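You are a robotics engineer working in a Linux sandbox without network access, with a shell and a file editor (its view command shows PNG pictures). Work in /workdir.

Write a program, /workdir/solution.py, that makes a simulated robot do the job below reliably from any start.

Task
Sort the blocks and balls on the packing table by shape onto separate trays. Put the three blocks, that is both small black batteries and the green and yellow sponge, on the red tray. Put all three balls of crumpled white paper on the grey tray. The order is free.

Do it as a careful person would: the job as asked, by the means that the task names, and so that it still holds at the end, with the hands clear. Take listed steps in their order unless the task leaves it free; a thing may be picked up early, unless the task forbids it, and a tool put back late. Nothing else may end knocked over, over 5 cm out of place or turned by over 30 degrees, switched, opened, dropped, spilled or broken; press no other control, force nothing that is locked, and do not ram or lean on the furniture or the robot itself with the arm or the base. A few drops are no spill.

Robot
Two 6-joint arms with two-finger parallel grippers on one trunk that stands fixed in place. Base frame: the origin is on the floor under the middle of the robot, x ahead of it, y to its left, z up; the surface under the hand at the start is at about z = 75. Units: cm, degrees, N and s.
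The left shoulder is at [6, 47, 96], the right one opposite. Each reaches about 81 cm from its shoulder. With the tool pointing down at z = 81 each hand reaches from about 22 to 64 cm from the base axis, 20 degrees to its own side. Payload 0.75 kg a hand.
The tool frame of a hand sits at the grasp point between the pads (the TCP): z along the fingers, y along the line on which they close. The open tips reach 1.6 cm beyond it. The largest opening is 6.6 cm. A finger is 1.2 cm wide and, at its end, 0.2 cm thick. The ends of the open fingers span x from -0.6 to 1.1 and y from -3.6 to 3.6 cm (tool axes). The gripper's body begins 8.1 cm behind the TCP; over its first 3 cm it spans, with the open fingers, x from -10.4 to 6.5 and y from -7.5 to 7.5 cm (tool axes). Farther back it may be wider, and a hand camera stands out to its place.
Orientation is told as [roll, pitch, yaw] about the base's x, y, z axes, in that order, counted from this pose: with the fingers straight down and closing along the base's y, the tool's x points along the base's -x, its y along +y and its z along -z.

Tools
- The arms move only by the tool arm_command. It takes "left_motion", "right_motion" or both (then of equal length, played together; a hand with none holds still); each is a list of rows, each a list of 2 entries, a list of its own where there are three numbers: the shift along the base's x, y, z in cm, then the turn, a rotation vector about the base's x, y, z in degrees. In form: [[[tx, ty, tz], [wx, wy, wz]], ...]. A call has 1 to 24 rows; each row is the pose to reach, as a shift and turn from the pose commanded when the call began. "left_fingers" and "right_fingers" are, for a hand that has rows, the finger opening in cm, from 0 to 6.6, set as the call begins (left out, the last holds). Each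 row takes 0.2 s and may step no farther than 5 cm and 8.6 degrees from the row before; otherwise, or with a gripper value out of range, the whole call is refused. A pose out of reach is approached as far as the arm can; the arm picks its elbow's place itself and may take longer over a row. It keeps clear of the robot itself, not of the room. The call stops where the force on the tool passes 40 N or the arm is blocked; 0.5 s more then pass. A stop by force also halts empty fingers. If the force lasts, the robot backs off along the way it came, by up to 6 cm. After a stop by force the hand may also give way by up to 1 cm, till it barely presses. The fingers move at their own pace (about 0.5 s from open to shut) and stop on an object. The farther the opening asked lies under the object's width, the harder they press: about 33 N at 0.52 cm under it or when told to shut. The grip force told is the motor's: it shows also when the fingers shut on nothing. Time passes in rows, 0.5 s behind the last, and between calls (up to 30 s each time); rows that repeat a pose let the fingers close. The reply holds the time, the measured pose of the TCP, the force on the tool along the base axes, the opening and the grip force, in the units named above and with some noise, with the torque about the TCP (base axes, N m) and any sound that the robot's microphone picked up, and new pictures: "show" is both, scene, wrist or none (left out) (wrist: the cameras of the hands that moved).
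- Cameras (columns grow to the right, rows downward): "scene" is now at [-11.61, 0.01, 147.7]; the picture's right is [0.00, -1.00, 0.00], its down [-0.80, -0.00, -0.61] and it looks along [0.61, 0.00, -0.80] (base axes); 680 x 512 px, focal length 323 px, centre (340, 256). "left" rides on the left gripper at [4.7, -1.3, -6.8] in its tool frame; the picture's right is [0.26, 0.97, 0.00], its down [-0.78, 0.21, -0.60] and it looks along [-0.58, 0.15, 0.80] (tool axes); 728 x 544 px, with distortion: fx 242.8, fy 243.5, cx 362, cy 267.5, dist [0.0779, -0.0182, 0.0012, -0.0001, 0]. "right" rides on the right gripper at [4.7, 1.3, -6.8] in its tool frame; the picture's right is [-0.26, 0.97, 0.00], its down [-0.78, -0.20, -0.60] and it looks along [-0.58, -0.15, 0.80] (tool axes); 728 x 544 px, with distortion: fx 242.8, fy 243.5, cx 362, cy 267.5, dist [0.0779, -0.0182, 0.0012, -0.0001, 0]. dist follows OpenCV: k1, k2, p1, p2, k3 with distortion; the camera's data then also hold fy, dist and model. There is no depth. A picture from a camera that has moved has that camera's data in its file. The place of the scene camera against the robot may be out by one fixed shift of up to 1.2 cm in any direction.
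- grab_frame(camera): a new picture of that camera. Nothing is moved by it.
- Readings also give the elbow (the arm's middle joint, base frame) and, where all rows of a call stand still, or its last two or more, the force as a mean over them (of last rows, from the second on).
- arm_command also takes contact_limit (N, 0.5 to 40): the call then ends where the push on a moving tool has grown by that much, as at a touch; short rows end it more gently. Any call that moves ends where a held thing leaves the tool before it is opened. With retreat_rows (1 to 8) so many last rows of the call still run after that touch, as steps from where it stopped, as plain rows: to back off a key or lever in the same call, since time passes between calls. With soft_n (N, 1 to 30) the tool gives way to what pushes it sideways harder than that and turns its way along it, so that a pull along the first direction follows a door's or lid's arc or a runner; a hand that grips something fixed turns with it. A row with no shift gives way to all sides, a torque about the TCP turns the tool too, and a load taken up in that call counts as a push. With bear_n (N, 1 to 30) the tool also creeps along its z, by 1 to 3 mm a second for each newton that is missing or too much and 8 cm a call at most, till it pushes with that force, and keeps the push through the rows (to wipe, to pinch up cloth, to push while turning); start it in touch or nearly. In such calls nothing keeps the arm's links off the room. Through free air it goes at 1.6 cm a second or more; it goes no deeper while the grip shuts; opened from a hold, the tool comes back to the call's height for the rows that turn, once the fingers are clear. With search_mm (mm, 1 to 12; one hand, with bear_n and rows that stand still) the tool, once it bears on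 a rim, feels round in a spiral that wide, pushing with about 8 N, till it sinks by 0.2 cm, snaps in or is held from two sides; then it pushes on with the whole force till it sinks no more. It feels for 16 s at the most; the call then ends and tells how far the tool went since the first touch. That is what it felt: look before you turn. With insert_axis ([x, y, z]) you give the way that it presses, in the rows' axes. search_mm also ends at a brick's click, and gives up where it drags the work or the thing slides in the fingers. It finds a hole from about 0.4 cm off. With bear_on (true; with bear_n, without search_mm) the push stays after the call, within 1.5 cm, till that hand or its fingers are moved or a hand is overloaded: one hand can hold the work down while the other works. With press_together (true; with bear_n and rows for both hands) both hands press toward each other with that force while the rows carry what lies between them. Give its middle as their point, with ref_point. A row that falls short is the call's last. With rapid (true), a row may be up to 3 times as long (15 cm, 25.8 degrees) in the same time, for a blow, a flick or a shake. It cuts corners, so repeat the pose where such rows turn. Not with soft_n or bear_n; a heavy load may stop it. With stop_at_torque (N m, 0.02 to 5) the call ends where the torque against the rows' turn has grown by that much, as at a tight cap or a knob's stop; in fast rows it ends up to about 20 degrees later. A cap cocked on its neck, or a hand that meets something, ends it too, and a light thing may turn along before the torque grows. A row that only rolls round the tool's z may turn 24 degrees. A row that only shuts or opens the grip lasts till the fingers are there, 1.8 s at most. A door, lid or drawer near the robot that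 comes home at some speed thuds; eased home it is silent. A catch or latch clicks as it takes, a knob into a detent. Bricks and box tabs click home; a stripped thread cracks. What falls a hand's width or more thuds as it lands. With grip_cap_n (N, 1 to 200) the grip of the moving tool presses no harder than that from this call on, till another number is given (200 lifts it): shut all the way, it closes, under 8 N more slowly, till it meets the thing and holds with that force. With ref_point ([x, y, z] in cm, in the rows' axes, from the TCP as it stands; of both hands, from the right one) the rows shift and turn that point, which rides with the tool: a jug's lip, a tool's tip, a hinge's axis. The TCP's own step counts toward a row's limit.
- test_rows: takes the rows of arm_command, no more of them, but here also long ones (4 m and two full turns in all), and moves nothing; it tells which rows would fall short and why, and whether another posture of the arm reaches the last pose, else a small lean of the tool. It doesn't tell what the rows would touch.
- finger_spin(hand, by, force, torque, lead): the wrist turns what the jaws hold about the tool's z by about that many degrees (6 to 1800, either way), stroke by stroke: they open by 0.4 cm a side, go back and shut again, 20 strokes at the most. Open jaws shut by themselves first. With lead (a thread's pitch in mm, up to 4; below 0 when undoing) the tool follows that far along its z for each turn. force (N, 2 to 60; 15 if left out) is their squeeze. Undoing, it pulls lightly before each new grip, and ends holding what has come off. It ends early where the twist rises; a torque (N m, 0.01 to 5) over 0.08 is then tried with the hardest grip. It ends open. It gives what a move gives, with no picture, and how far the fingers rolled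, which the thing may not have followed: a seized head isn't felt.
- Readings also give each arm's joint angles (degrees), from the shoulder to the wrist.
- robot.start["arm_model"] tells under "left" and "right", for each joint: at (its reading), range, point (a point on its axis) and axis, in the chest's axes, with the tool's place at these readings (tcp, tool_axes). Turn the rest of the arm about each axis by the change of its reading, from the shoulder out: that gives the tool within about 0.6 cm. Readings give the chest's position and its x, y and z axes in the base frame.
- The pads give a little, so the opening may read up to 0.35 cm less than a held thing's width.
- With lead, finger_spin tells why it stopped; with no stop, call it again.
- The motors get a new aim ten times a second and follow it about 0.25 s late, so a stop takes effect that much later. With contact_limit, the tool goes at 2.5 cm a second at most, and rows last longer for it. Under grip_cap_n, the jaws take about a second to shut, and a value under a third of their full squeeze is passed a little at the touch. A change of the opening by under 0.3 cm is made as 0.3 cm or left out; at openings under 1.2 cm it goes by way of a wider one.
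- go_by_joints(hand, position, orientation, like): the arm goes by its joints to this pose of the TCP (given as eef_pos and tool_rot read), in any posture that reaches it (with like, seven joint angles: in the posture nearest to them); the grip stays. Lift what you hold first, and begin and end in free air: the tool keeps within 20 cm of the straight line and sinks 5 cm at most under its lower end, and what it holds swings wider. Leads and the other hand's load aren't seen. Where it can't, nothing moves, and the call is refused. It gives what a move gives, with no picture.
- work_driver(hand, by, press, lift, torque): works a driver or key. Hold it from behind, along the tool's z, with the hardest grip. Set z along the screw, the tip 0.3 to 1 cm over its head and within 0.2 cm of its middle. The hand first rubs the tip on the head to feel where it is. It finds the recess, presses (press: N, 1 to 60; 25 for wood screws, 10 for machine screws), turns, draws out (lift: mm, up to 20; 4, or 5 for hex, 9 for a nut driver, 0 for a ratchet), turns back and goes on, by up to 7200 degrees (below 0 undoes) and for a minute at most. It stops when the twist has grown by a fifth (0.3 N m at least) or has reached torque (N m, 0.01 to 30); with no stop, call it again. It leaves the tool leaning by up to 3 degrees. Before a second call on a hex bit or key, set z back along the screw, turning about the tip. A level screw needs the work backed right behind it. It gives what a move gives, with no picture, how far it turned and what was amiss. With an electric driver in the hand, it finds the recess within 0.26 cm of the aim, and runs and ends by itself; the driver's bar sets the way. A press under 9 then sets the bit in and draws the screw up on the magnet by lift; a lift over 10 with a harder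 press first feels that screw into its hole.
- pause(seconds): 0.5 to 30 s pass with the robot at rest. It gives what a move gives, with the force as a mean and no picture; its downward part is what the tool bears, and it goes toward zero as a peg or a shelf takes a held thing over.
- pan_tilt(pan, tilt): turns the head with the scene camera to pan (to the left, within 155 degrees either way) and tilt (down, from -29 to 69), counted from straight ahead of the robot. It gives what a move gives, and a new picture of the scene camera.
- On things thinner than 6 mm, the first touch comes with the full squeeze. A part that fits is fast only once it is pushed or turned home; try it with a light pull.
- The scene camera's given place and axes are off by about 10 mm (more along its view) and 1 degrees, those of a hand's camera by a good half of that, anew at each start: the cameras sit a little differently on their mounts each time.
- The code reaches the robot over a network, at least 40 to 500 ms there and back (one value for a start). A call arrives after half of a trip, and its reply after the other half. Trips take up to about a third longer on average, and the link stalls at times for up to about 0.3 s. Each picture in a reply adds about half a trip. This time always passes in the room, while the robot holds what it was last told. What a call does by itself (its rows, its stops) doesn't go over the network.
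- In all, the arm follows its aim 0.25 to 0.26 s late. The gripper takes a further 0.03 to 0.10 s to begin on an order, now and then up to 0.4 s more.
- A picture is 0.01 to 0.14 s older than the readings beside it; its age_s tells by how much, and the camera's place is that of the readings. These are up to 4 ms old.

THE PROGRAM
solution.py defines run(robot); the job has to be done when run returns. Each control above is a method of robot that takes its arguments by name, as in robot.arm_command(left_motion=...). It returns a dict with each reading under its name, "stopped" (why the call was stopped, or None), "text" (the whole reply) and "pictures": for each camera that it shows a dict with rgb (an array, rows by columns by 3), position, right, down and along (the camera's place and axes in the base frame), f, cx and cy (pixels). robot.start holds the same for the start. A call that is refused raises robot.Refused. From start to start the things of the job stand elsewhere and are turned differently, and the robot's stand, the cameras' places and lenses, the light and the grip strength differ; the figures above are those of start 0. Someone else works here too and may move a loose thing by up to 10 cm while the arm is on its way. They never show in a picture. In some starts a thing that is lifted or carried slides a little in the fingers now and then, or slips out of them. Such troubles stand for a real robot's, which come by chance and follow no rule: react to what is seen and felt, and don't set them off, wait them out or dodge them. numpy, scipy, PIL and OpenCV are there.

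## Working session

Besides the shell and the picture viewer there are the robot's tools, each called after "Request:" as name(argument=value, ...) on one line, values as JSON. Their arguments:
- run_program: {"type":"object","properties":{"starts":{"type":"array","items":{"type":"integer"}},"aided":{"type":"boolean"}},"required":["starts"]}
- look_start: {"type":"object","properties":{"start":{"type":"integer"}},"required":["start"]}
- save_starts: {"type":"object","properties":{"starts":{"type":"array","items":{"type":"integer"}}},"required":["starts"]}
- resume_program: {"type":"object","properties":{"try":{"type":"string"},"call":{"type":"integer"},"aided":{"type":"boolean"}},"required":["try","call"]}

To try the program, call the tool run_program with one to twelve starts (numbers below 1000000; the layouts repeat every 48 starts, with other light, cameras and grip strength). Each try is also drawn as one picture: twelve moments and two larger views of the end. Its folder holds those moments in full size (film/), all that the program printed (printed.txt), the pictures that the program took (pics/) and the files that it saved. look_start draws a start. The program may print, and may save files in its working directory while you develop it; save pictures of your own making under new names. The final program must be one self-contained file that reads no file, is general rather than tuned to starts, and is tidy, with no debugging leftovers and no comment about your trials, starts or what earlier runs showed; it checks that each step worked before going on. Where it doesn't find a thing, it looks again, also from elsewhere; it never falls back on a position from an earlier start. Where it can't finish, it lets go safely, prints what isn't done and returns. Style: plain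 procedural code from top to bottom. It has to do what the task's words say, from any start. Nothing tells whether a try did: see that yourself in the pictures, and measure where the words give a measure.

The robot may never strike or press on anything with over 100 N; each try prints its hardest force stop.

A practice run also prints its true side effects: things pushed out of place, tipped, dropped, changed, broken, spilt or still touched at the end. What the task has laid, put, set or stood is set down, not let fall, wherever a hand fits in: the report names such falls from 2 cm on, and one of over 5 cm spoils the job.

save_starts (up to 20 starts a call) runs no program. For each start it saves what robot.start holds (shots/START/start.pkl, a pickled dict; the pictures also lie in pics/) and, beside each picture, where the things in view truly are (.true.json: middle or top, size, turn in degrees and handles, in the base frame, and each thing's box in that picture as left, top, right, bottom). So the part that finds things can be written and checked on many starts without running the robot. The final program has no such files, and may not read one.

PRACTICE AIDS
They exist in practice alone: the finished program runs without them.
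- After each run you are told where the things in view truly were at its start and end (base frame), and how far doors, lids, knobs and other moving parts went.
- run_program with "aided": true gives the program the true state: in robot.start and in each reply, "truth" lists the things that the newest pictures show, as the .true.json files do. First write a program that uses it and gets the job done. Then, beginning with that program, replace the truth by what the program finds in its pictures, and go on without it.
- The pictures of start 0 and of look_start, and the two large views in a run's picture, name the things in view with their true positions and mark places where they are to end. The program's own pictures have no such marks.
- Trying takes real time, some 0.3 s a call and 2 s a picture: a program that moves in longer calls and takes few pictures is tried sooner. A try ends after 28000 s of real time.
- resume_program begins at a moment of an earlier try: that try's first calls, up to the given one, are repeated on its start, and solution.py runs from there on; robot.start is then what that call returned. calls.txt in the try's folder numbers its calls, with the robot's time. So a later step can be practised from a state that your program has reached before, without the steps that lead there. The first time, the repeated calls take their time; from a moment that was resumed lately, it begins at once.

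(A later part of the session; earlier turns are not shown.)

Request:
resume_program(try="055_start1049", call=228, aided=true)

```text
start 1049: the program ran to its end; ended at 396 s after 2 calls; force stops 0; side effects: paper ball is still touched; picture: runs/056_start1049/film.png
truly, at the start (base frame, cm): printer battery middle [36.8, -12.7, 76.5], turned -137.0 degrees; red tray top [60.0, -15.0, 75.3], turned -90.0 degrees; printer battery middle [23.9, 1.6, 76.5], turned 165.0 degrees; sponge middle [36.1, -40.6, 76.6]; crumpled wrapper middle [35.2, 12.9, 77.0], turned -91.0 degrees; grey tray top [58.0, 6.5, 75.4], turned -90.0 degrees; paper ball middle [27.3, -12.2, 77.2], turned 62.0 degrees; paper ball middle [39.1, 29.5, 77.2], turned -88.0 degrees; green pass sticker middle [50.0, 20.1, 75.1], turned -90.0 degrees; green pass sticker middle [55.0, 20.5, 75.1], turned -80.0 degrees; sticker sheet middle [55.0, 20.5, 75.0], turned -86.0 degrees; grey tray middle [58.0, 6.5, 76.5], turned -90.0 degrees; green pass sticker middle [60.0, 20.8, 75.1], turned -70.0 degrees; mailer box left flap middle [60.7, -30.4, 80.8], turned to 180.1 degrees (shut 0.0, open 180.0); parcel scale middle [59.5, 41.5, 75.9], turned -90.0 degrees; red tray middle [60.0, -15.0, 77.5], turned -90.0 degrees
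truly, at the end (base frame, cm): printer battery middle [49.3, -10.5, 76.9], turned 89.0 degrees; red tray top [59.8, -15.1, 75.3], turned -90.0 degrees; printer battery middle [49.5, -17.6, 76.9], turned 177.0 degrees; sponge middle [58.4, -17.8, 77.0]; crumpled wrapper middle [54.3, 3.5, 77.4], turned -11.0 degrees; grey tray top [58.0, 6.5, 75.4], turned -90.0 degrees; paper ball middle [27.2, -12.3, 77.3], turned 63.0 degrees; paper ball middle [52.7, 10.8, 77.7], turned -142.0 degrees; red tray middle [59.8, -15.1, 77.5], turned -90.0 degrees; grey tray middle [58.0, 6.5, 76.5], turned -90.0 degrees; mailer box right flap middle [61.7, -57.4, 82.6], turned to 152.0 degrees (shut 0.0, open 180.0); green pass sticker middle [50.0, 20.1, 75.1], turned -90.0 degrees; mailer box left flap middle [60.7, -30.4, 80.8], turned to 180.1 degrees (shut 0.0, open 180.0); short wrapped lamp middle [59.3, -42.3, 77.4], turned -88.0 degrees; long wrapped lamp middle [61.1, -46.5, 77.4], turned -88.0 degrees; long wrapped lamp middle [61.8, -51.2, 77.4], turned -88.0 degrees
truly, parts that move: mailer box left flap turns from 0 (shut) to 180 (open) degrees: 180.1 at the start, 180.1 to 180.1 on the way, 180.1 at the end; mailer box right flap turns from 0 (shut) to 180 (open) degrees: 152 at the start, 152 to 152 on the way, 152 at the end; mailer box lid turns from 0 (shut) to 180 (open) degrees: 180.4 at the start, 180.4 to 180.4 on the way, 180.4 at the end
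clock: 394.9
left_eef_pos: [27.8, -10.27, 77.47]
left_tool_rot: [0.5, -16.3, -94.1]
left_wrist_force: [-4.8, 15.0, 3.7]
left_mean force: [-8.52, 20.97, 4.0]
left_wrist_torque: [-0.04, 0.1, 0.0]
left_width: 4.07
left_grasp_force: 7.4
left_joint angles: [66.9, 56.3, 0.0, 55.3, 8.5, 53.9, -31.3]
left_elbow: [17.1, 20.99, 107.71]
right_eef_pos: [32.84, -52.25, 103.67]
right_tool_rot: [0.3, -0.4, -0.1]
right_wrist_force: [1.5, -0.3, 0.1]
right_mean force: [1.23, -0.17, -0.19]
right_wrist_torque: [-0.03, 0.02, 0.0]
right_width: 6.56
right_grasp_force: 0.1
right_joint angles: [-11.4, -16.2, 0.0, 111.6, 0.3, 84.2, -11.4]
right_elbow: [3.4, -46.5, 126.5]
left joints allow a turn about the tool's z of: [140.0, -200.0]
chest position: [0.0, 0.02, 95.99]
chest axes: [[1.0, 0.0, 0.0], [0.0, 1.0, 0.0], [0.0, 0.0, 1.0]]
head pan, tilt: [0.0, 54.0]
[('paper ball', [27.2, -12.3, 77.3]), ('paper ball', [52.7, 10.8, 77.7]), ('paper ball', [27.2, -12.3, 77.3]), ('paper ball', [52.7, 10.8, 77.7])]
```

Request:
resume_program(try="055_start1049", call=230, aided=true)

```text
start 1049: the program ran to its end; ended at 400 s after 2 calls; force stops 0; side effects: paper ball is still touched; picture: runs/057_start1049/film.png
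truly, at the start (base frame, cm): printer battery middle [36.8, -12.7, 76.5], turned -137.0 degrees; red tray top [60.0, -15.0, 75.3], turned -90.0 degrees; printer battery middle [23.9, 1.6, 76.5], turned 165.0 degrees; sponge middle [36.1, -40.6, 76.6]; crumpled wrapper middle [35.2, 12.9, 77.0], turned -91.0 degrees; grey tray top [58.0, 6.5, 75.4], turned -90.0 degrees; paper ball middle [27.3, -12.2, 77.2], turned 62.0 degrees; paper ball middle [39.1, 29.5, 77.2], turned -88.0 degrees; green pass sticker middle [50.0, 20.1, 75.1], turned -90.0 degrees; green pass sticker middle [55.0, 20.5, 75.1], turned -80.0 degrees; sticker sheet middle [55.0, 20.5, 75.0], turned -86.0 degrees; grey tray middle [58.0, 6.5, 76.5], turned -90.0 degrees; green pass sticker middle [60.0, 20.8, 75.1], turned -70.0 degrees; mailer box left flap middle [60.7, -30.4, 80.8], turned to 180.1 degrees (shut 0.0, open 180.0); parcel scale middle [59.5, 41.5, 75.9], turned -90.0 degrees; red tray middle [60.0, -15.0, 77.5], turned -90.0 degrees
truly, at the end (base frame, cm): printer battery middle [49.3, -10.5, 76.9], turned 89.0 degrees; red tray top [59.8, -15.1, 75.3], turned -90.0 degrees; printer battery middle [49.5, -17.6, 76.9], turned 177.0 degrees; sponge middle [58.4, -17.8, 77.0]; paper ball middle [26.8, -12.0, 86.0], turned 60.0 degrees; red tray middle [59.8, -15.1, 77.5], turned -90.0 degrees; mailer box right flap middle [61.7, -57.4, 82.6], turned to 152.0 degrees (shut 0.0, open 180.0); grey tray middle [58.0, 6.5, 76.5], turned -90.0 degrees; short wrapped lamp middle [59.3, -42.3, 77.4], turned -88.0 degrees; long wrapped lamp middle [61.1, -46.5, 77.4], turned -88.0 degrees; long wrapped lamp middle [61.8, -51.2, 77.4], turned -88.0 degrees; mailer box left flap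 middle [60.7, -30.4, 80.8], turned to 180.1 degrees (shut 0.0, open 180.0); mailer box middle [60.9, -44.2, 78.0], turned -88.0 degrees; long wrapped lamp middle [60.6, -37.3, 77.4], turned -89.0 degrees; sticker sheet middle [55.0, 20.5, 75.0], turned -86.0 degrees
truly, parts that move: mailer box left flap turns from 0 (shut) to 180 (open) degrees: 180.1 at the start, 180.1 to 180.1 on the way, 180.1 at the end; mailer box right flap turns from 0 (shut) to 180 (open) degrees: 152 at the start, 152 to 152 on the way, 152 at the end
clock: 398.3
left_eef_pos: [27.6, -9.87, 86.01]
left_tool_rot: [-0.5, -14.3, -93.8]
left_wrist_force: [0.0, 3.3, -8.6]
left_wrist_torque: [-0.39, -0.06, 0.02]
left_width: 3.7
left_grasp_force: 8.1
left_joint angles: [66.9, 50.4, 0.0, 49.5, 7.4, 67.7, -29.0]
left_elbow: [16.51, 22.2, 110.51]
right_eef_pos: [32.82, -52.28, 103.67]
right_tool_rot: [0.3, -0.5, -0.1]
right_wrist_force: [1.4, -0.3, -0.6]
right_wrist_torque: [0.0, -0.01, -0.01]
right_width: 6.56
right_grasp_force: 0.0
right_joint angles: [-11.4, -16.2, 0.0, 111.6, 0.3, 84.2, -11.4]
right_elbow: [3.4, -46.5, 126.49]
left joints allow a turn about the tool's z of: [140.0, -200.0]
chest position: [0.0, 0.02, 95.99]
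chest axes: [[1.0, 0.0, 0.0], [0.0, 1.0, 0.0], [0.0, 0.0, 1.0]]
head pan, tilt: [0.0, 54.0]
[('paper ball', [26.8, -12.0, 85.9]), ('paper ball', [26.8, -12.0, 85.9])]
```

Request:
resume_program(try="055_start1049", call=231, aided=true)

```text
start 1049: the program ran to its end; ended at 402 s after 2 calls; force stops 0; side effects: paper ball is still touched; picture: runs/058_start1049/film.png
truly, at the start (base frame, cm): printer battery middle [36.8, -12.7, 76.5], turned -137.0 degrees; red tray top [60.0, -15.0, 75.3], turned -90.0 degrees; printer battery middle [23.9, 1.6, 76.5], turned 165.0 degrees; sponge middle [36.1, -40.6, 76.6]; crumpled wrapper middle [35.2, 12.9, 77.0], turned -91.0 degrees; grey tray top [58.0, 6.5, 75.4], turned -90.0 degrees; paper ball middle [27.3, -12.2, 77.2], turned 62.0 degrees; paper ball middle [39.1, 29.5, 77.2], turned -88.0 degrees; green pass sticker middle [50.0, 20.1, 75.1], turned -90.0 degrees; green pass sticker middle [55.0, 20.5, 75.1], turned -80.0 degrees; sticker sheet middle [55.0, 20.5, 75.0], turned -86.0 degrees; grey tray middle [58.0, 6.5, 76.5], turned -90.0 degrees; green pass sticker middle [60.0, 20.8, 75.1], turned -70.0 degrees; mailer box left flap middle [60.7, -30.4, 80.8], turned to 180.1 degrees (shut 0.0, open 180.0); parcel scale middle [59.5, 41.5, 75.9], turned -90.0 degrees; red tray middle [60.0, -15.0, 77.5], turned -90.0 degrees
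truly, at the end (base frame, cm): printer battery middle [49.3, -10.5, 76.9], turned 89.0 degrees; red tray top [59.8, -15.1, 75.3], turned -90.0 degrees; printer battery middle [49.5, -17.6, 76.9], turned 177.0 degrees; sponge middle [58.4, -17.8, 77.0]; crumpled wrapper middle [54.3, 3.5, 77.4], turned -11.0 degrees; grey tray top [58.0, 6.5, 75.4], turned -90.0 degrees; paper ball middle [39.0, 7.6, 88.0], turned 122.0 degrees; paper ball middle [52.7, 10.8, 77.7], turned -142.0 degrees; green pass sticker middle [50.0, 20.1, 75.1], turned -90.0 degrees; grey tray middle [58.0, 6.5, 76.5], turned -90.0 degrees; green pass sticker middle [55.0, 20.5, 75.1], turned -80.0 degrees; sticker sheet middle [55.0, 20.5, 75.0], turned -86.0 degrees; green pass sticker middle [60.0, 20.8, 75.1], turned -70.0 degrees; red tray middle [59.8, -15.1, 77.5], turned -90.0 degrees; mailer box right flap middle [61.7, -57.4, 82.6], turned to 152.0 degrees (shut 0.0, open 180.0); marker pen middle [71.0, 22.0, 75.9], turned -70.0 degrees
truly, parts that move: mailer box left flap turns from 0 (shut) to 180 (open) degrees: 180.1 at the start, 180.1 to 180.1 on the way, 180.1 at the end; mailer box right flap turns from 0 (shut) to 180 (open) degrees: 152 at the start, 152 to 152 on the way, 152 at the end
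clock: 401.2
left_eef_pos: [38.78, 9.06, 87.84]
left_tool_rot: [2.4, -31.0, -31.9]
left_wrist_force: [10.5, -15.0, -3.6]
left_wrist_torque: [0.3, 0.19, 0.18]
left_width: 3.7
left_grasp_force: 8.1
left_joint angles: [54.6, 20.5, 0.0, 104.2, -28.0, 30.2, 44.5]
left_elbow: [15.31, 33.9, 122.01]
right_eef_pos: [32.82, -52.28, 103.68]
right_tool_rot: [0.3, -0.5, -0.1]
right_wrist_force: [1.3, -0.3, -0.6]
right_wrist_torque: [0.01, -0.01, -0.01]
right_width: 6.56
right_grasp_force: 0.0
right_joint angles: [-11.4, -16.2, 0.0, 111.6, 0.3, 84.2, -11.4]
right_elbow: [3.4, -46.5, 126.49]
left joints allow a turn about the tool's z of: [220.0, -130.0]
chest position: [0.0, 0.02, 95.99]
chest axes: [[1.0, 0.0, 0.0], [0.0, 1.0, 0.0], [0.0, 0.0, 1.0]]
head pan, tilt: [0.0, 54.0]
[('paper ball', [39.0, 7.6, 88.0]), ('paper ball', [52.7, 10.8, 77.7]), ('paper ball', [39.0, 7.6, 88.0]), ('paper ball', [52.7, 10.8, 77.7])]
```

Request:
resume_program(try="055_start1049", call=232, aided=true)

```text
start 1049: the program ran to its end; ended at 407 s after 2 calls; force stops 0; side effects: paper ball was dropped, not set down; paper ball was let fall 8 cm into its place; picture: runs/059_start1049/film.png
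truly, at the start (base frame, cm): printer battery middle [36.8, -12.7, 76.5], turned -137.0 degrees; red tray top [60.0, -15.0, 75.3], turned -90.0 degrees; printer battery middle [23.9, 1.6, 76.5], turned 165.0 degrees; sponge middle [36.1, -40.6, 76.6]; crumpled wrapper middle [35.2, 12.9, 77.0], turned -91.0 degrees; grey tray top [58.0, 6.5, 75.4], turned -90.0 degrees; paper ball middle [27.3, -12.2, 77.2], turned 62.0 degrees; paper ball middle [39.1, 29.5, 77.2], turned -88.0 degrees; green pass sticker middle [50.0, 20.1, 75.1], turned -90.0 degrees; green pass sticker middle [55.0, 20.5, 75.1], turned -80.0 degrees; sticker sheet middle [55.0, 20.5, 75.0], turned -86.0 degrees; grey tray middle [58.0, 6.5, 76.5], turned -90.0 degrees; green pass sticker middle [60.0, 20.8, 75.1], turned -70.0 degrees; mailer box left flap middle [60.7, -30.4, 80.8], turned to 180.1 degrees (shut 0.0, open 180.0); parcel scale middle [59.5, 41.5, 75.9], turned -90.0 degrees; red tray middle [60.0, -15.0, 77.5], turned -90.0 degrees
truly, at the end (base frame, cm): printer battery middle [49.3, -10.5, 76.9], turned 89.0 degrees; red tray top [59.8, -15.1, 75.3], turned -90.0 degrees; printer battery middle [49.5, -17.6, 76.9], turned 177.0 degrees; sponge middle [58.4, -17.8, 77.0]; crumpled wrapper middle [54.3, 3.5, 77.4], turned -11.0 degrees; grey tray top [58.0, 6.5, 75.4], turned -90.0 degrees; paper ball middle [67.5, 0.9, 77.8], turned -115.0 degrees; paper ball middle [52.7, 10.8, 77.7], turned -142.0 degrees; grey tray middle [58.0, 6.5, 76.5], turned -90.0 degrees; green pass sticker middle [60.0, 20.8, 75.1], turned -70.0 degrees; green pass sticker middle [55.0, 20.5, 75.1], turned -80.0 degrees; sticker sheet middle [55.0, 20.5, 75.0], turned -86.0 degrees; marker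 pen middle [71.0, 22.0, 75.9], turned -70.0 degrees; green pass sticker middle [50.0, 20.1, 75.1], turned -90.0 degrees; red tray middle [59.8, -15.1, 77.5], turned -90.0 degrees; packing card middle [83.0, 27.0, 75.1], turned -2.0 degrees
truly, parts that move: mailer box left flap turns from 0 (shut) to 180 (open) degrees: 180.1 at the start, 180.1 to 180.1 on the way, 180.1 at the end; mailer box right flap turns from 0 (shut) to 180 (open) degrees: 152 at the start, 152 to 152 on the way, 152 at the end
clock: 405.4
left_eef_pos: [61.53, 10.13, 86.07]
left_tool_rot: [-0.8, -31.0, -30.9]
left_wrist_force: [-13.8, 10.1, -1.9]
left_wrist_torque: [-0.27, -0.29, -0.01]
left_width: 1.58
left_grasp_force: 0.1
left_joint angles: [33.8, 51.4, 0.0, 51.9, -1.0, 45.8, 3.2]
left_elbow: [28.61, 31.9, 110.11]
right_eef_pos: [32.82, -52.28, 103.68]
right_tool_rot: [0.3, -0.5, -0.1]
right_wrist_force: [0.4, -0.3, -0.2]
right_wrist_torque: [0.03, 0.11, 0.0]
right_width: 6.56
right_grasp_force: 0.0
right_joint angles: [-11.4, -16.2, 0.0, 111.6, 0.3, 84.2, -11.4]
right_elbow: [3.4, -46.5, 126.49]
left joints allow a turn about the tool's z of: [170.0, -170.0]
chest position: [0.0, 0.02, 95.99]
chest axes: [[1.0, 0.0, 0.0], [0.0, 1.0, 0.0], [0.0, 0.0, 1.0]]
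head pan, tilt: [0.0, 54.0]
stopped in row 12 (left hand): the held thing left the tool; the commanded pose is now the measured one
[('paper ball', [67.5, 0.9, 77.8]), ('paper ball', [52.7, 10.8, 77.7]), ('paper ball', [67.5, 0.9, 77.8]), ('paper ball', [52.7, 10.8, 77.7])]
```

```bash
cd /workdir && cp old10/solution.py solution.py && cat dev/wrap.py && ls runs/*/log.pkl | wc -l && ls runs/*/log.pkl | cut -d/ -f2 | cut -d_ -f1 | sort | uniq -c | tr '\n' ' '; ls dev
```

```text
# ---- development logging
import pickle as _pickle, traceback as _tb
_run=run; _LOG=[]; _TXT=[]
def _say(*a): _TXT.append(' '.join(str(x) for x in a))
def _r(v,n=1): return np.round(np.array(v,float),n).tolist()
class _Robot:
    def __init__(s,r): s._r=r; s.start=r.start; s.Refused=r.Refused; s.n=0; s.last=r.start; s._keep('start',{},r.start)
    def _keep(s,name,k,rep):
        d={a:b for a,b in rep.items() if a not in('pictures',)}
        d['pictures']={c:{**{a:b for a,b in p.items() if a!='rgb'},'png':cv2.imencode('.png',p['rgb'])[1]} for c,p in rep.get('pictures',{}).items()}
        _LOG.append((name,k,d))
    def __getattr__(s,name):
        def f(**k):
            rep=getattr(s._r,name)(**k); s.n+=1; s._keep(name,k,rep)
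            if name=='arm_command':
                h='left' if 'left_motion' in k else 'right'; m=k[h+'_motion']
                _say(f'  #{len(_LOG)-1}',h[0],len(m),_r(m[-1][0]),{a:b for a,b in k.items() if 'motion' not in a} or '','->',_r(rep[h+'_eef_pos'],2),_r(turn_of({'reply':rep},h),0),'F',_r(rep[h+'_wrist_force'],0),'w',rep[h+'_width'],rep[h+'_grasp_force'],rep['stopped'] or '',[l for l in rep['text'].split('\n') if 'sound' in l.lower() or 'heard' in l.lower()] or '')
            else: _say(f'  #{len(_LOG)-1}',name,k)
            return rep
        return f
def _th(t): return t and f"{t['kind']}{_r(t['at'],2)}y{wrap(t['yaw'],180):.0f} s{t['sure']:.1f} v{t['shown']:.2f} c{t['covered']:.0f}/{t['clash']:.0f}"
def _hook(name,fmt):
    g=globals()[name]
    def f(*a,**k):
        o=g(*a,**k); _say(name.upper(),fmt(o,a)); return o
    globals()[name]=f
_hook('plan',lambda w,a:w and f"{_th(w['thing'])} {w['hand']} via={w['via']} o{w['offset']} cost {w['cost']:.1f} grip {_r(w['grip'],0)} put {_r(w['put'][0])} {_r(w['put'][1],0)}")
_hook('sight',lambda t,a:_th(t))
_sv=lambda o,a:o and ({n:_r([*t['at'],t['yaw']]) for n,t in o['trays'].items()},len(o['fixed']),'todo',[_th(t) for t in o['todo']],'done',[_th(t) for t in o['done']])
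_hook('survey',_sv); _hook('search',_sv)
_hook('fit_mount',lambda o,a:_r(o,2))
_hook('align_scene',lambda o,a:(o,_r(scene_shift(a[0]),2)))
_hook('realign_scene',lambda o,a:(_r(a[0]['shifts'][-1],2),_r(scene_shift(a[0]),2),_r(a[1]['put'][0],2)))
_hook('home_in',lambda o,a:o and (_r(o[0]['at'],2),_r(o[1],0)))
def _true(job,hand):
    t=[t for t in _LOG[-1][2].get('truth',[]) if t['name']=='sponge']
    return t and (t[0]['centre'],round(measure(np.array(t[0]['corners'])[:,:2])[1]),t[0]['top_z'])
_hook('sink',lambda o,a:round(o,2)); _hook('carry',lambda o,a:o)
_hook('take',lambda o,a:o and (_r(o[0],2),_r(o[1],0))); _hook('set_down',lambda o,a:o)
def run(robot):
    try: _run(_Robot(robot))
    except Exception: _say(_tb.format_exc()); print(_tb.format_exc()[-600:])
    _pickle.dump(_LOG,open('log.pkl','wb')); open('trace.txt','w').write('\n'.join(_TXT)+'\n')
147
      1 004       4 005       1 006       1 007       4 008       4 014       1 015       4 016       6 017       4 018       6 019       4 020       3 021       1 022       4 023       1 024       1 025       3 026       3 027       6 028       6 029       8 030       2 031       4 032       3 033       8 034      10 035       3 036       1 037       8 038       1 039       1 040       1 041       4 042       4 043       8 044       3 046       4 047       6 053 all4.sh
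base.py
build.sh
c1.py
c2.py
c3.py
c4.py
c5.py
cam.py
e1.py
e2.py
e3.py
e4.py
e5.py
e6.py
e7.py
e8.py
e9.py
ed.py
ev.py
g.png
g1.py
grid.py
h.png
lib.py
m0.png
m1.png
m1.py
m2.py
m3.py
m4.py
map.py
mont.py
mv.py
nom.pkl
p1.py
p2.py
p3.py
pe.py
pics.py
pp.sh
rows.pkl
s1.py
s2.py
s3.py
s4.py
s5.py
s6.py
s7.py
s8.py
s9.py
sl.py
slide_line.txt
sol.py
sv.py
t1.py
t2.py
t3.py
t4.py
t5.py
t6.py
t7.py
t8.py
tab.py
tr.sh
u1.py
u2.py
u3.py
u4.py
u5.py
u6.py
u7.py
u8.py
u9.py
v1.py
v10.py
v11.py
v12.py
v2.py
v3.py
v4.py
v5.py
v6.py
v7.py
v8.py
v9.py
wrap.py
x1.py
x10.py
x11.py
x12.py
x2.py
x3.py
x4.py
x5.py
x6.py
x7.py
x8.py
x9.py
y0.py
y1.py
y2.py
y3.py
```

```bash
cd /workdir && cat parts/c_plan.py
```

```text
# ---------------------------------------------------------------- planning
# The tool's turn is [yaw, lean, roll]. Leaning, the fingers point out along the yaw;
# rolling, the left finger rises. All functions here also take arrays of poses.

def wrap(angle, period=360.0):
    return (angle + period / 2) % period - period / 2


def make_turn(yaw, lean, roll=0.0):
    return np.stack(np.broadcast_arrays(yaw, lean, roll), -1).astype(float)


def tool_axes(turn):
    """The tool's axes as the columns of a matrix."""
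    along, across = (at_height(axis, 0.0) for axis in heading(turn[..., 0]))
    lean, roll = np.radians(turn[..., 1:2]), np.radians(turn[..., 2:3])
    across, up = np.cos(roll) * across + np.sin(roll) * UP, np.cos(roll) * UP - np.sin(roll) * across
    fingers = np.sin(lean) * along - np.cos(lean) * up
    return np.stack([np.cross(across, fingers), across, fingers], -1)


def backed_off(tcp, turn, distance):
    return tcp - distance * tool_axes(turn)[..., 2]


def bearing(hand, xy):
    """The yaw in which a place lies from a hand's shoulder."""
    offset = np.asarray(xy)[..., :2] - SHOULDER[:2] * [1, HANDS[hand]]
    return np.degrees(np.arctan2(offset[..., 1], offset[..., 0]))


def strain(hand, tcp, turn):
    """The cost of a pose to the arm, infinite near its joints' limits. A stretched arm costs, as the
    friction in its elbow then reads as a force large enough to stop it."""
    fingers = tool_axes(turn)[..., 2]
    wrist = tcp - WRIST * fingers
    offset = wrist - SHOULDER * [1, HANDS[hand], 1]
    span = np.linalg.norm(offset, axis=-1)
    slope = (np.arcsin(offset[..., 2] / span) - np.arccos(np.minimum(span / ARM_LENGTH, 1)))[..., None]
    forearm = np.cos(slope) * at_height(heading(bearing(hand, wrist))[0], 0.0) + np.sin(slope) * UP
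    bend = np.degrees(np.arccos(np.clip((forearm * fingers).sum(-1), -1, 1)))
    twist = wrap(turn[..., 0] - bearing(hand, wrist))
    fits = (span < REACH) & (span > 16) & (bend > 18) & (bend < 118) & (np.abs(twist) < 150)
    return np.where(fits, (np.maximum(span - EASY_REACH, 0) / 1.5) ** 2, np.inf)


def clearance(points, boxes):
    """The least distance of a set of points (..., n, 3) from the boxes."""
    least = 10.0
    for box in boxes:
        aside, above = box_distance(points[..., :2], box), points[..., 2] - box["top"]
        gap = np.hypot(np.maximum(aside, 0), np.maximum(above, 0)) + np.minimum(np.maximum(aside, above), 0)
        least = np.minimum(least, gap.min(-1))
    return least


def gap_between(first, second):
    """The gap between two boxes on the table, below zero where they overlap."""
    offset = second["at"] - first["at"]
    direct = offset / (np.linalg.norm(offset, axis=-1, keepdims=True) + 1e-9)

    def extent(box, way):
        return box["round"] + sum(np.abs((way * axis).sum(-1)) * (size / 2 - box["round"])
                                  for axis, size in zip(heading(box["yaw"]), box["size"]))

    return np.max([np.abs((offset * way).sum(-1)) - extent(first, way) - extent(second, way)
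                   for way in (direct, *heading(first["yaw"]), *heading(second["yaw"]))], 0)


def crowding(gap, wanted):
    """The cost of having less room than wanted."""
    return 4 * np.maximum(wanted - gap, 0) ** 2 + 12 * np.maximum(0.5 - gap, 0)


def finger_points(opening):
    return np.vstack([(FINGER + [0, opening / 2, 0]) * [1, side, 1] for side in (1, -1)])


def placed(points, tcp, turn):
    return tcp[..., None, :] + points @ np.swapaxes(tool_axes(turn), -1, -2)


def narrow_opening(kind):
    return min(OPEN, KINDS[kind]["size"][1] + 1.5)


def robot_boxes():
    """The robot's deck and the bases of its arms."""
    bases = [make_box(SHOULDER[:2] * [1, side], 0.0, (17, 17), 100.0) for side in HANDS.values()]
    return bases + [make_box([DECK_EDGE - 20, 0], 0.0, (40, 200), DECK_TOP)]


def fixed_boxes(trays):
    """The trays' walls, the stock that stands to the right of the trays, and the scale to their left."""
    boxes = []
    for tray in trays.values():
        (length, width), (along, across) = tray["size"], heading(tray["yaw"])
        for offset, size in ((along * (length / 2 - 0.2), (0.4, width)), (across * (width / 2 - 0.2), (length, 0.4))):
            boxes += [make_box(tray["at"] + side * offset, tray["yaw"], size, tray["top"]) for side in (1, -1)]
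    right = trays["red"]["at"][1] - trays["red"]["size"][1] / 2
    return boxes + [make_box([stock_front(trays) + 20, right - 21], 0.0, (40, 40), 81.0),
                    make_box(trays["grey"]["at"] + [8.5, 40], 0.0, (40, 40), 77.0)]


def short_of(xy, yaw, offset):
    return xy - offset * heading(yaw)[0]


def grip_point(xy, turn, offset):
    """Where the TCP goes to grip a thing, with the lower fingertip just clear of the table."""
    pads = at_height(short_of(xy, turn[..., 0], offset), GRIP_HEIGHT - 0.6)
    return backed_off(pads, turn, 0.6 + np.abs(turn[..., 2:]) / 32)


def grip_cost(hand, offset, kind, xy, turn, boxes):
    """The cost of getting the fingers round a thing and lifting it. With an offset, they slide in from its end."""
    tcp = grip_point(xy, turn, offset)
    path = [backed_off(tcp, turn, back) for back in (0, LOOK_BACK / 3, LOOK_BACK)]
    if offset:
        path += [grip_point(xy, turn, np.sign(offset) * share * RUN_UP) for share in (0.65, 1)]
    fingers, body = (np.min([clearance(placed(points, place, turn), boxes) for place in path], 0)
                     for points in (finger_points(narrow_opening(kind)), BODY))
    path.append(at_height(tcp[..., :2], CARRY_HEIGHT))
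    return crowding(fingers, 1.1) + crowding(body, 1.5) + np.max([strain(hand, place, turn) for place in path], 0)


def grip_options(hand, offset, thing, boxes):
    """For each lean, the best turn to grip a thing with and its cost. A roll lifts a finger
    clear of what stands beside the thing. A way that failed there before costs more, and so does
    sliding in where that may shove the thing toward the table's front edge."""
    kind = thing["kind"]
    yaws = thing["yaw"] + np.arange(0, 360, 15 if kind == "ball" else 180)
    rolls = (0,) if kind == "sponge" else (-20, -10, 0, 10, 20)
    turn = make_turn(*np.meshgrid(yaws, LEANS, rolls)).reshape(len(LEANS), -1, 3)
    yaw, lean, roll = np.moveaxis(turn, -1, 0)
    cost = (lean / 22) ** 2 + (roll / 11) ** 2 + 0.6 * (wrap(yaw - bearing(hand, thing["at"])) / 120) ** 2
    cost += 0.15 * np.sin(np.radians(yaw - thing["yaw"])) ** 2
    cost += (offset < 0) * (1.5 + (np.maximum(lean, 0) / 8) ** 2)
    if offset:
        cost += crowding(thing["at"][0] + np.sign(offset) * SHOVE * np.cos(np.radians(yaw)) - thing["edge"], 4.0)
    for tried_hand, tried_turn, extra in thing["tried"]:
        cost += (tried_hand == hand) * extra * np.exp(-((wrap(turn - tried_turn) / [40, 20, 10]) ** 2).sum(-1))
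    cost += grip_cost(hand, offset, kind, thing["at"], turn, boxes)
    return cost.min(1), turn[np.arange(len(LEANS)), cost.argmin(1)]


def put_options(hand, offset, kind, spots, yaws, boxes, room):
    """The ways to set a thing down on the spots, each with the lean that suits it best.
    Returns places, turns and costs."""
    xy, yaw = np.repeat(spots, len(yaws), 0), np.tile(np.array(yaws, float), len(spots))
    gap = np.min([gap_between({**KINDS[kind], "at": xy, "yaw": yaw}, box) for box in boxes], 0)
    xy, yaw, gap = xy[gap > 0.4], yaw[gap > 0.4], gap[gap > 0.4]
    leans = LEANS[LEANS >= 0]
    cost = strain(hand, at_height(short_of(xy, yaw, offset), CARRY_HEIGHT)[:, None], make_turn(yaw[:, None], leans))
    cost += (leans / 22) ** 2 + (leans / 34) ** 8
    turn, cost = make_turn(yaw, leans[cost.argmin(1)]), cost.min(1)
    xy, turn, gap, cost = (a[np.isfinite(cost)] for a in (xy, turn, gap, cost))
    tcp = at_height(short_of(xy, turn[:, 0], offset), GRIP_HEIGHT + TRAY_FLOOR)
    cost += 0.6 * crowding(gap, room) + (wrap(turn[:, 0] - bearing(hand, xy)) / (22 if kind == "sponge" else 160)) ** 2
    cost += 0.6 * crowding(clearance(placed(finger_points(narrow_opening(kind)), tcp, turn), boxes), 1.2)
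    cost += crowding(clearance(placed(BODY, tcp, turn), boxes), 1.3)
    return xy, turn, cost


def tray_options(hand, offset, thing, view):
    """The ways to set a thing down in its tray."""
    tray = view["trays"][thing["tray"]]
    length, width = tray["size"]
    local = grid(-length / 2 + 3, 6, -width / 2 + 3, width / 2 - 2.9, 0.7).reshape(-1, 2)
    boxes = view["fixed"] + view["done"] + [other for other in view["todo"] if tray_under(other["at"], view["trays"])]
    return put_options(hand, offset, thing["kind"], tray["at"] + local @ np.array(heading(tray["yaw"])),
                       tray["yaw"] - HANDS[hand] * np.arange(-15, 91, 15), boxes, 2.4)


def match_leans(kind, costs, put_lean):
    """A thing comes down tilted by the change of the lean. For each put, the cheapest grip."""
    tilt = np.abs(put_lean[:, None] - LEANS)
    scale, most = (40, 40) if kind == "ball" else (11, 16)
    cost = np.where(tilt <= most, costs + (tilt / scale) ** 2, np.inf)
    return cost.min(1), cost.argmin(1)


def obstacles(view, thing, shift=0.0):
    """What stands round a thing, shifted as the thing's own place has been corrected, and the robot.
    A tray that the thing is not in counts as solid, lest its wall be gripped along with the thing."""
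    others = view["fixed"] + [other for other in view["todo"] + view["done"] if other is not thing]
    others += [tray for tray in view["trays"].values() if box_distance(thing["at"], tray) > 0]
    return [{**box, "at": box["at"] + shift} for box in others] + robot_boxes()


def transfers(thing, offsets, view):
    """The cheapest ways for a thing into its tray, about one for each spot. Where "via" is set,
    the thing has to be laid out first, by that hand and with that offset."""
    kind, boxes = thing["kind"], obstacles(view, thing)
    grips = {grasp: grip_options(*grasp, thing, boxes) for grasp in itertools.product(HANDS, offsets)}
    via = min(grips, key=lambda grasp: grips[grasp][0].min())
    best = {}
    for (hand, offset), (costs, turns) in grips.items():
        xy, turn, cost = tray_options(hand, offset, thing, view)
        direct, index = match_leans(kind, costs, turn[:, 1])
        relayed = match_leans(kind, (LEANS / 22) ** 2, turn[:, 1])[0] + grips[via][0].min()
        relayed += RELAY_COST * (1 + 3 * thing["relayed"] + 3 * (offset < 0) + (kind == "sponge"))
        total = cost + np.minimum(direct, relayed)
        for i in np.argsort(total)[:np.sum(total < TOO_COSTLY)]:
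            best.setdefault((hand, offset, *np.round(xy[i] / 1.4), round(turn[i, 0] / 30)),
                            {"thing": thing, "hand": hand, "offset": offset, "cost": total[i], "floor": TRAY_FLOOR,
                             "via": via if relayed[i] < direct[i] else None, "delay": total[i] - cost[i],
                             "grip": turns[index[i]], "put": (xy[i], turn[i])})
    return sorted(best.values(), key=lambda way: way["cost"])[:260]


def hindrance(first, second):
    """For each pair of ways, the cost of how near the first's thing and fingers come to the second's thing."""
    (xy, turn), (other_xy, other_turn) = (map(np.array, zip(*(way["put"] for way in ways))) for ways in (first, second))
    kind, other = first[0]["thing"]["kind"], second[0]["thing"]
    gap = gap_between({**KINDS[kind], "at": xy[:, None], "yaw": turn[:, :1]},
                      {**other, "at": other_xy, "yaw": other_turn[:, 0]})
    tcp = at_height(short_of(xy, turn[:, 0], np.array([[way["offset"]] for way in first])), GRIP_HEIGHT)
    fingers = placed(finger_points(narrow_opening(kind)), tcp, turn)
    room = clearance(fingers[:, None], [{**other, "at": other_xy[:, None], "yaw": other_turn[:, :1]}])
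    return 0.6 * crowding(gap, 2.2) + 0.6 * crowding(room, 1.2) + TOO_COSTLY * (gap < 0.4)


def share_tray(options):
    """One way for each thing, such that all of them fit the tray together at the least cost.
    A way's "delay" grows with the trouble that taking it first would make."""
    count = len(options)
    total = np.zeros([1] * count, np.float32)
    for i, ways in enumerate(options):
        costs = np.array([way["cost"] for way in ways], np.float32)
        total = total + np.expand_dims(costs, [k for k in range(count) if k != i])
    for i, j in itertools.combinations(range(count), 2):
        pair = np.minimum(hindrance(options[i], options[j]), hindrance(options[j], options[i]).T).astype(np.float32)
        total += np.expand_dims(pair, [k for k in range(count) if k not in (i, j)])
    chosen = [ways[i] for ways, i in zip(options, np.unravel_index(total.argmin(), total.shape))]
    for way, other in itertools.permutations(chosen, 2):
        way["delay"] += (hindrance([other], [way]) - hindrance([way], [other])).item()
    return chosen


def relay(way, boxes):
    """A transfer that lays the thing on free table, lined up for the hand that takes it on."""
    thing, (giver, offset), taker = way["thing"], way["via"], way["hand"]
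    spots = grid(28, 43, -24, 25, 1.5).reshape(-1, 2)
    xy, turn, cost = put_options(giver, offset, thing["kind"], spots, np.arange(-180, 180, 15), boxes, 3.5)
    costs, turns = grip_options(giver, offset, thing, boxes)
    direct, index = match_leans(thing["kind"], costs, turn[:, 1])
    askew = wrap(turn[:, 0] - bearing(taker, xy), 180)
    next_turn = make_turn(bearing(taker, xy) + askew, max(way["put"][1][1] - 4, 0.0))
    cost += direct + (askew / 30) ** 2
    cost += sum(grip_cost(taker, way["offset"], thing["kind"], xy + [shift, 0], next_turn, boxes) for shift in (-1, 1))
    if not (cost < TOO_COSTLY).any():
        return None
    i = cost.argmin()
    return {"thing": thing, "hand": giver, "offset": offset, "cost": cost[i], "floor": 0.0, "via": way["via"],
            "grip": turns[index[i]], "put": (xy[i], turn[i])}


def plan(view):
    """The next transfer, or None. Things that gave trouble come last. The sponge is taken
    by an end while that can be done, all else by its middle."""
    chosen = []
    for name in view["trays"]:
        options = []
        for thing in [thing for thing in view["todo"] if thing["tray"] == name][:PER_TRAY]:
            by_end = thing["kind"] == "sponge" and len(thing["tried"]) < TRIES - 2
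            options.append(by_end and transfers(thing, (END_GRIP, -END_GRIP), view) or transfers(thing, (0,), view))
        if any(options):
            chosen += share_tray([ways for ways in options if ways])
    for way in sorted(chosen, key=lambda way: (len(way["thing"]["tried"]), way["delay"])):
        way = relay(way, obstacles(view, way["thing"])) if way["via"] else way
        if way:
            return way
    return None
```

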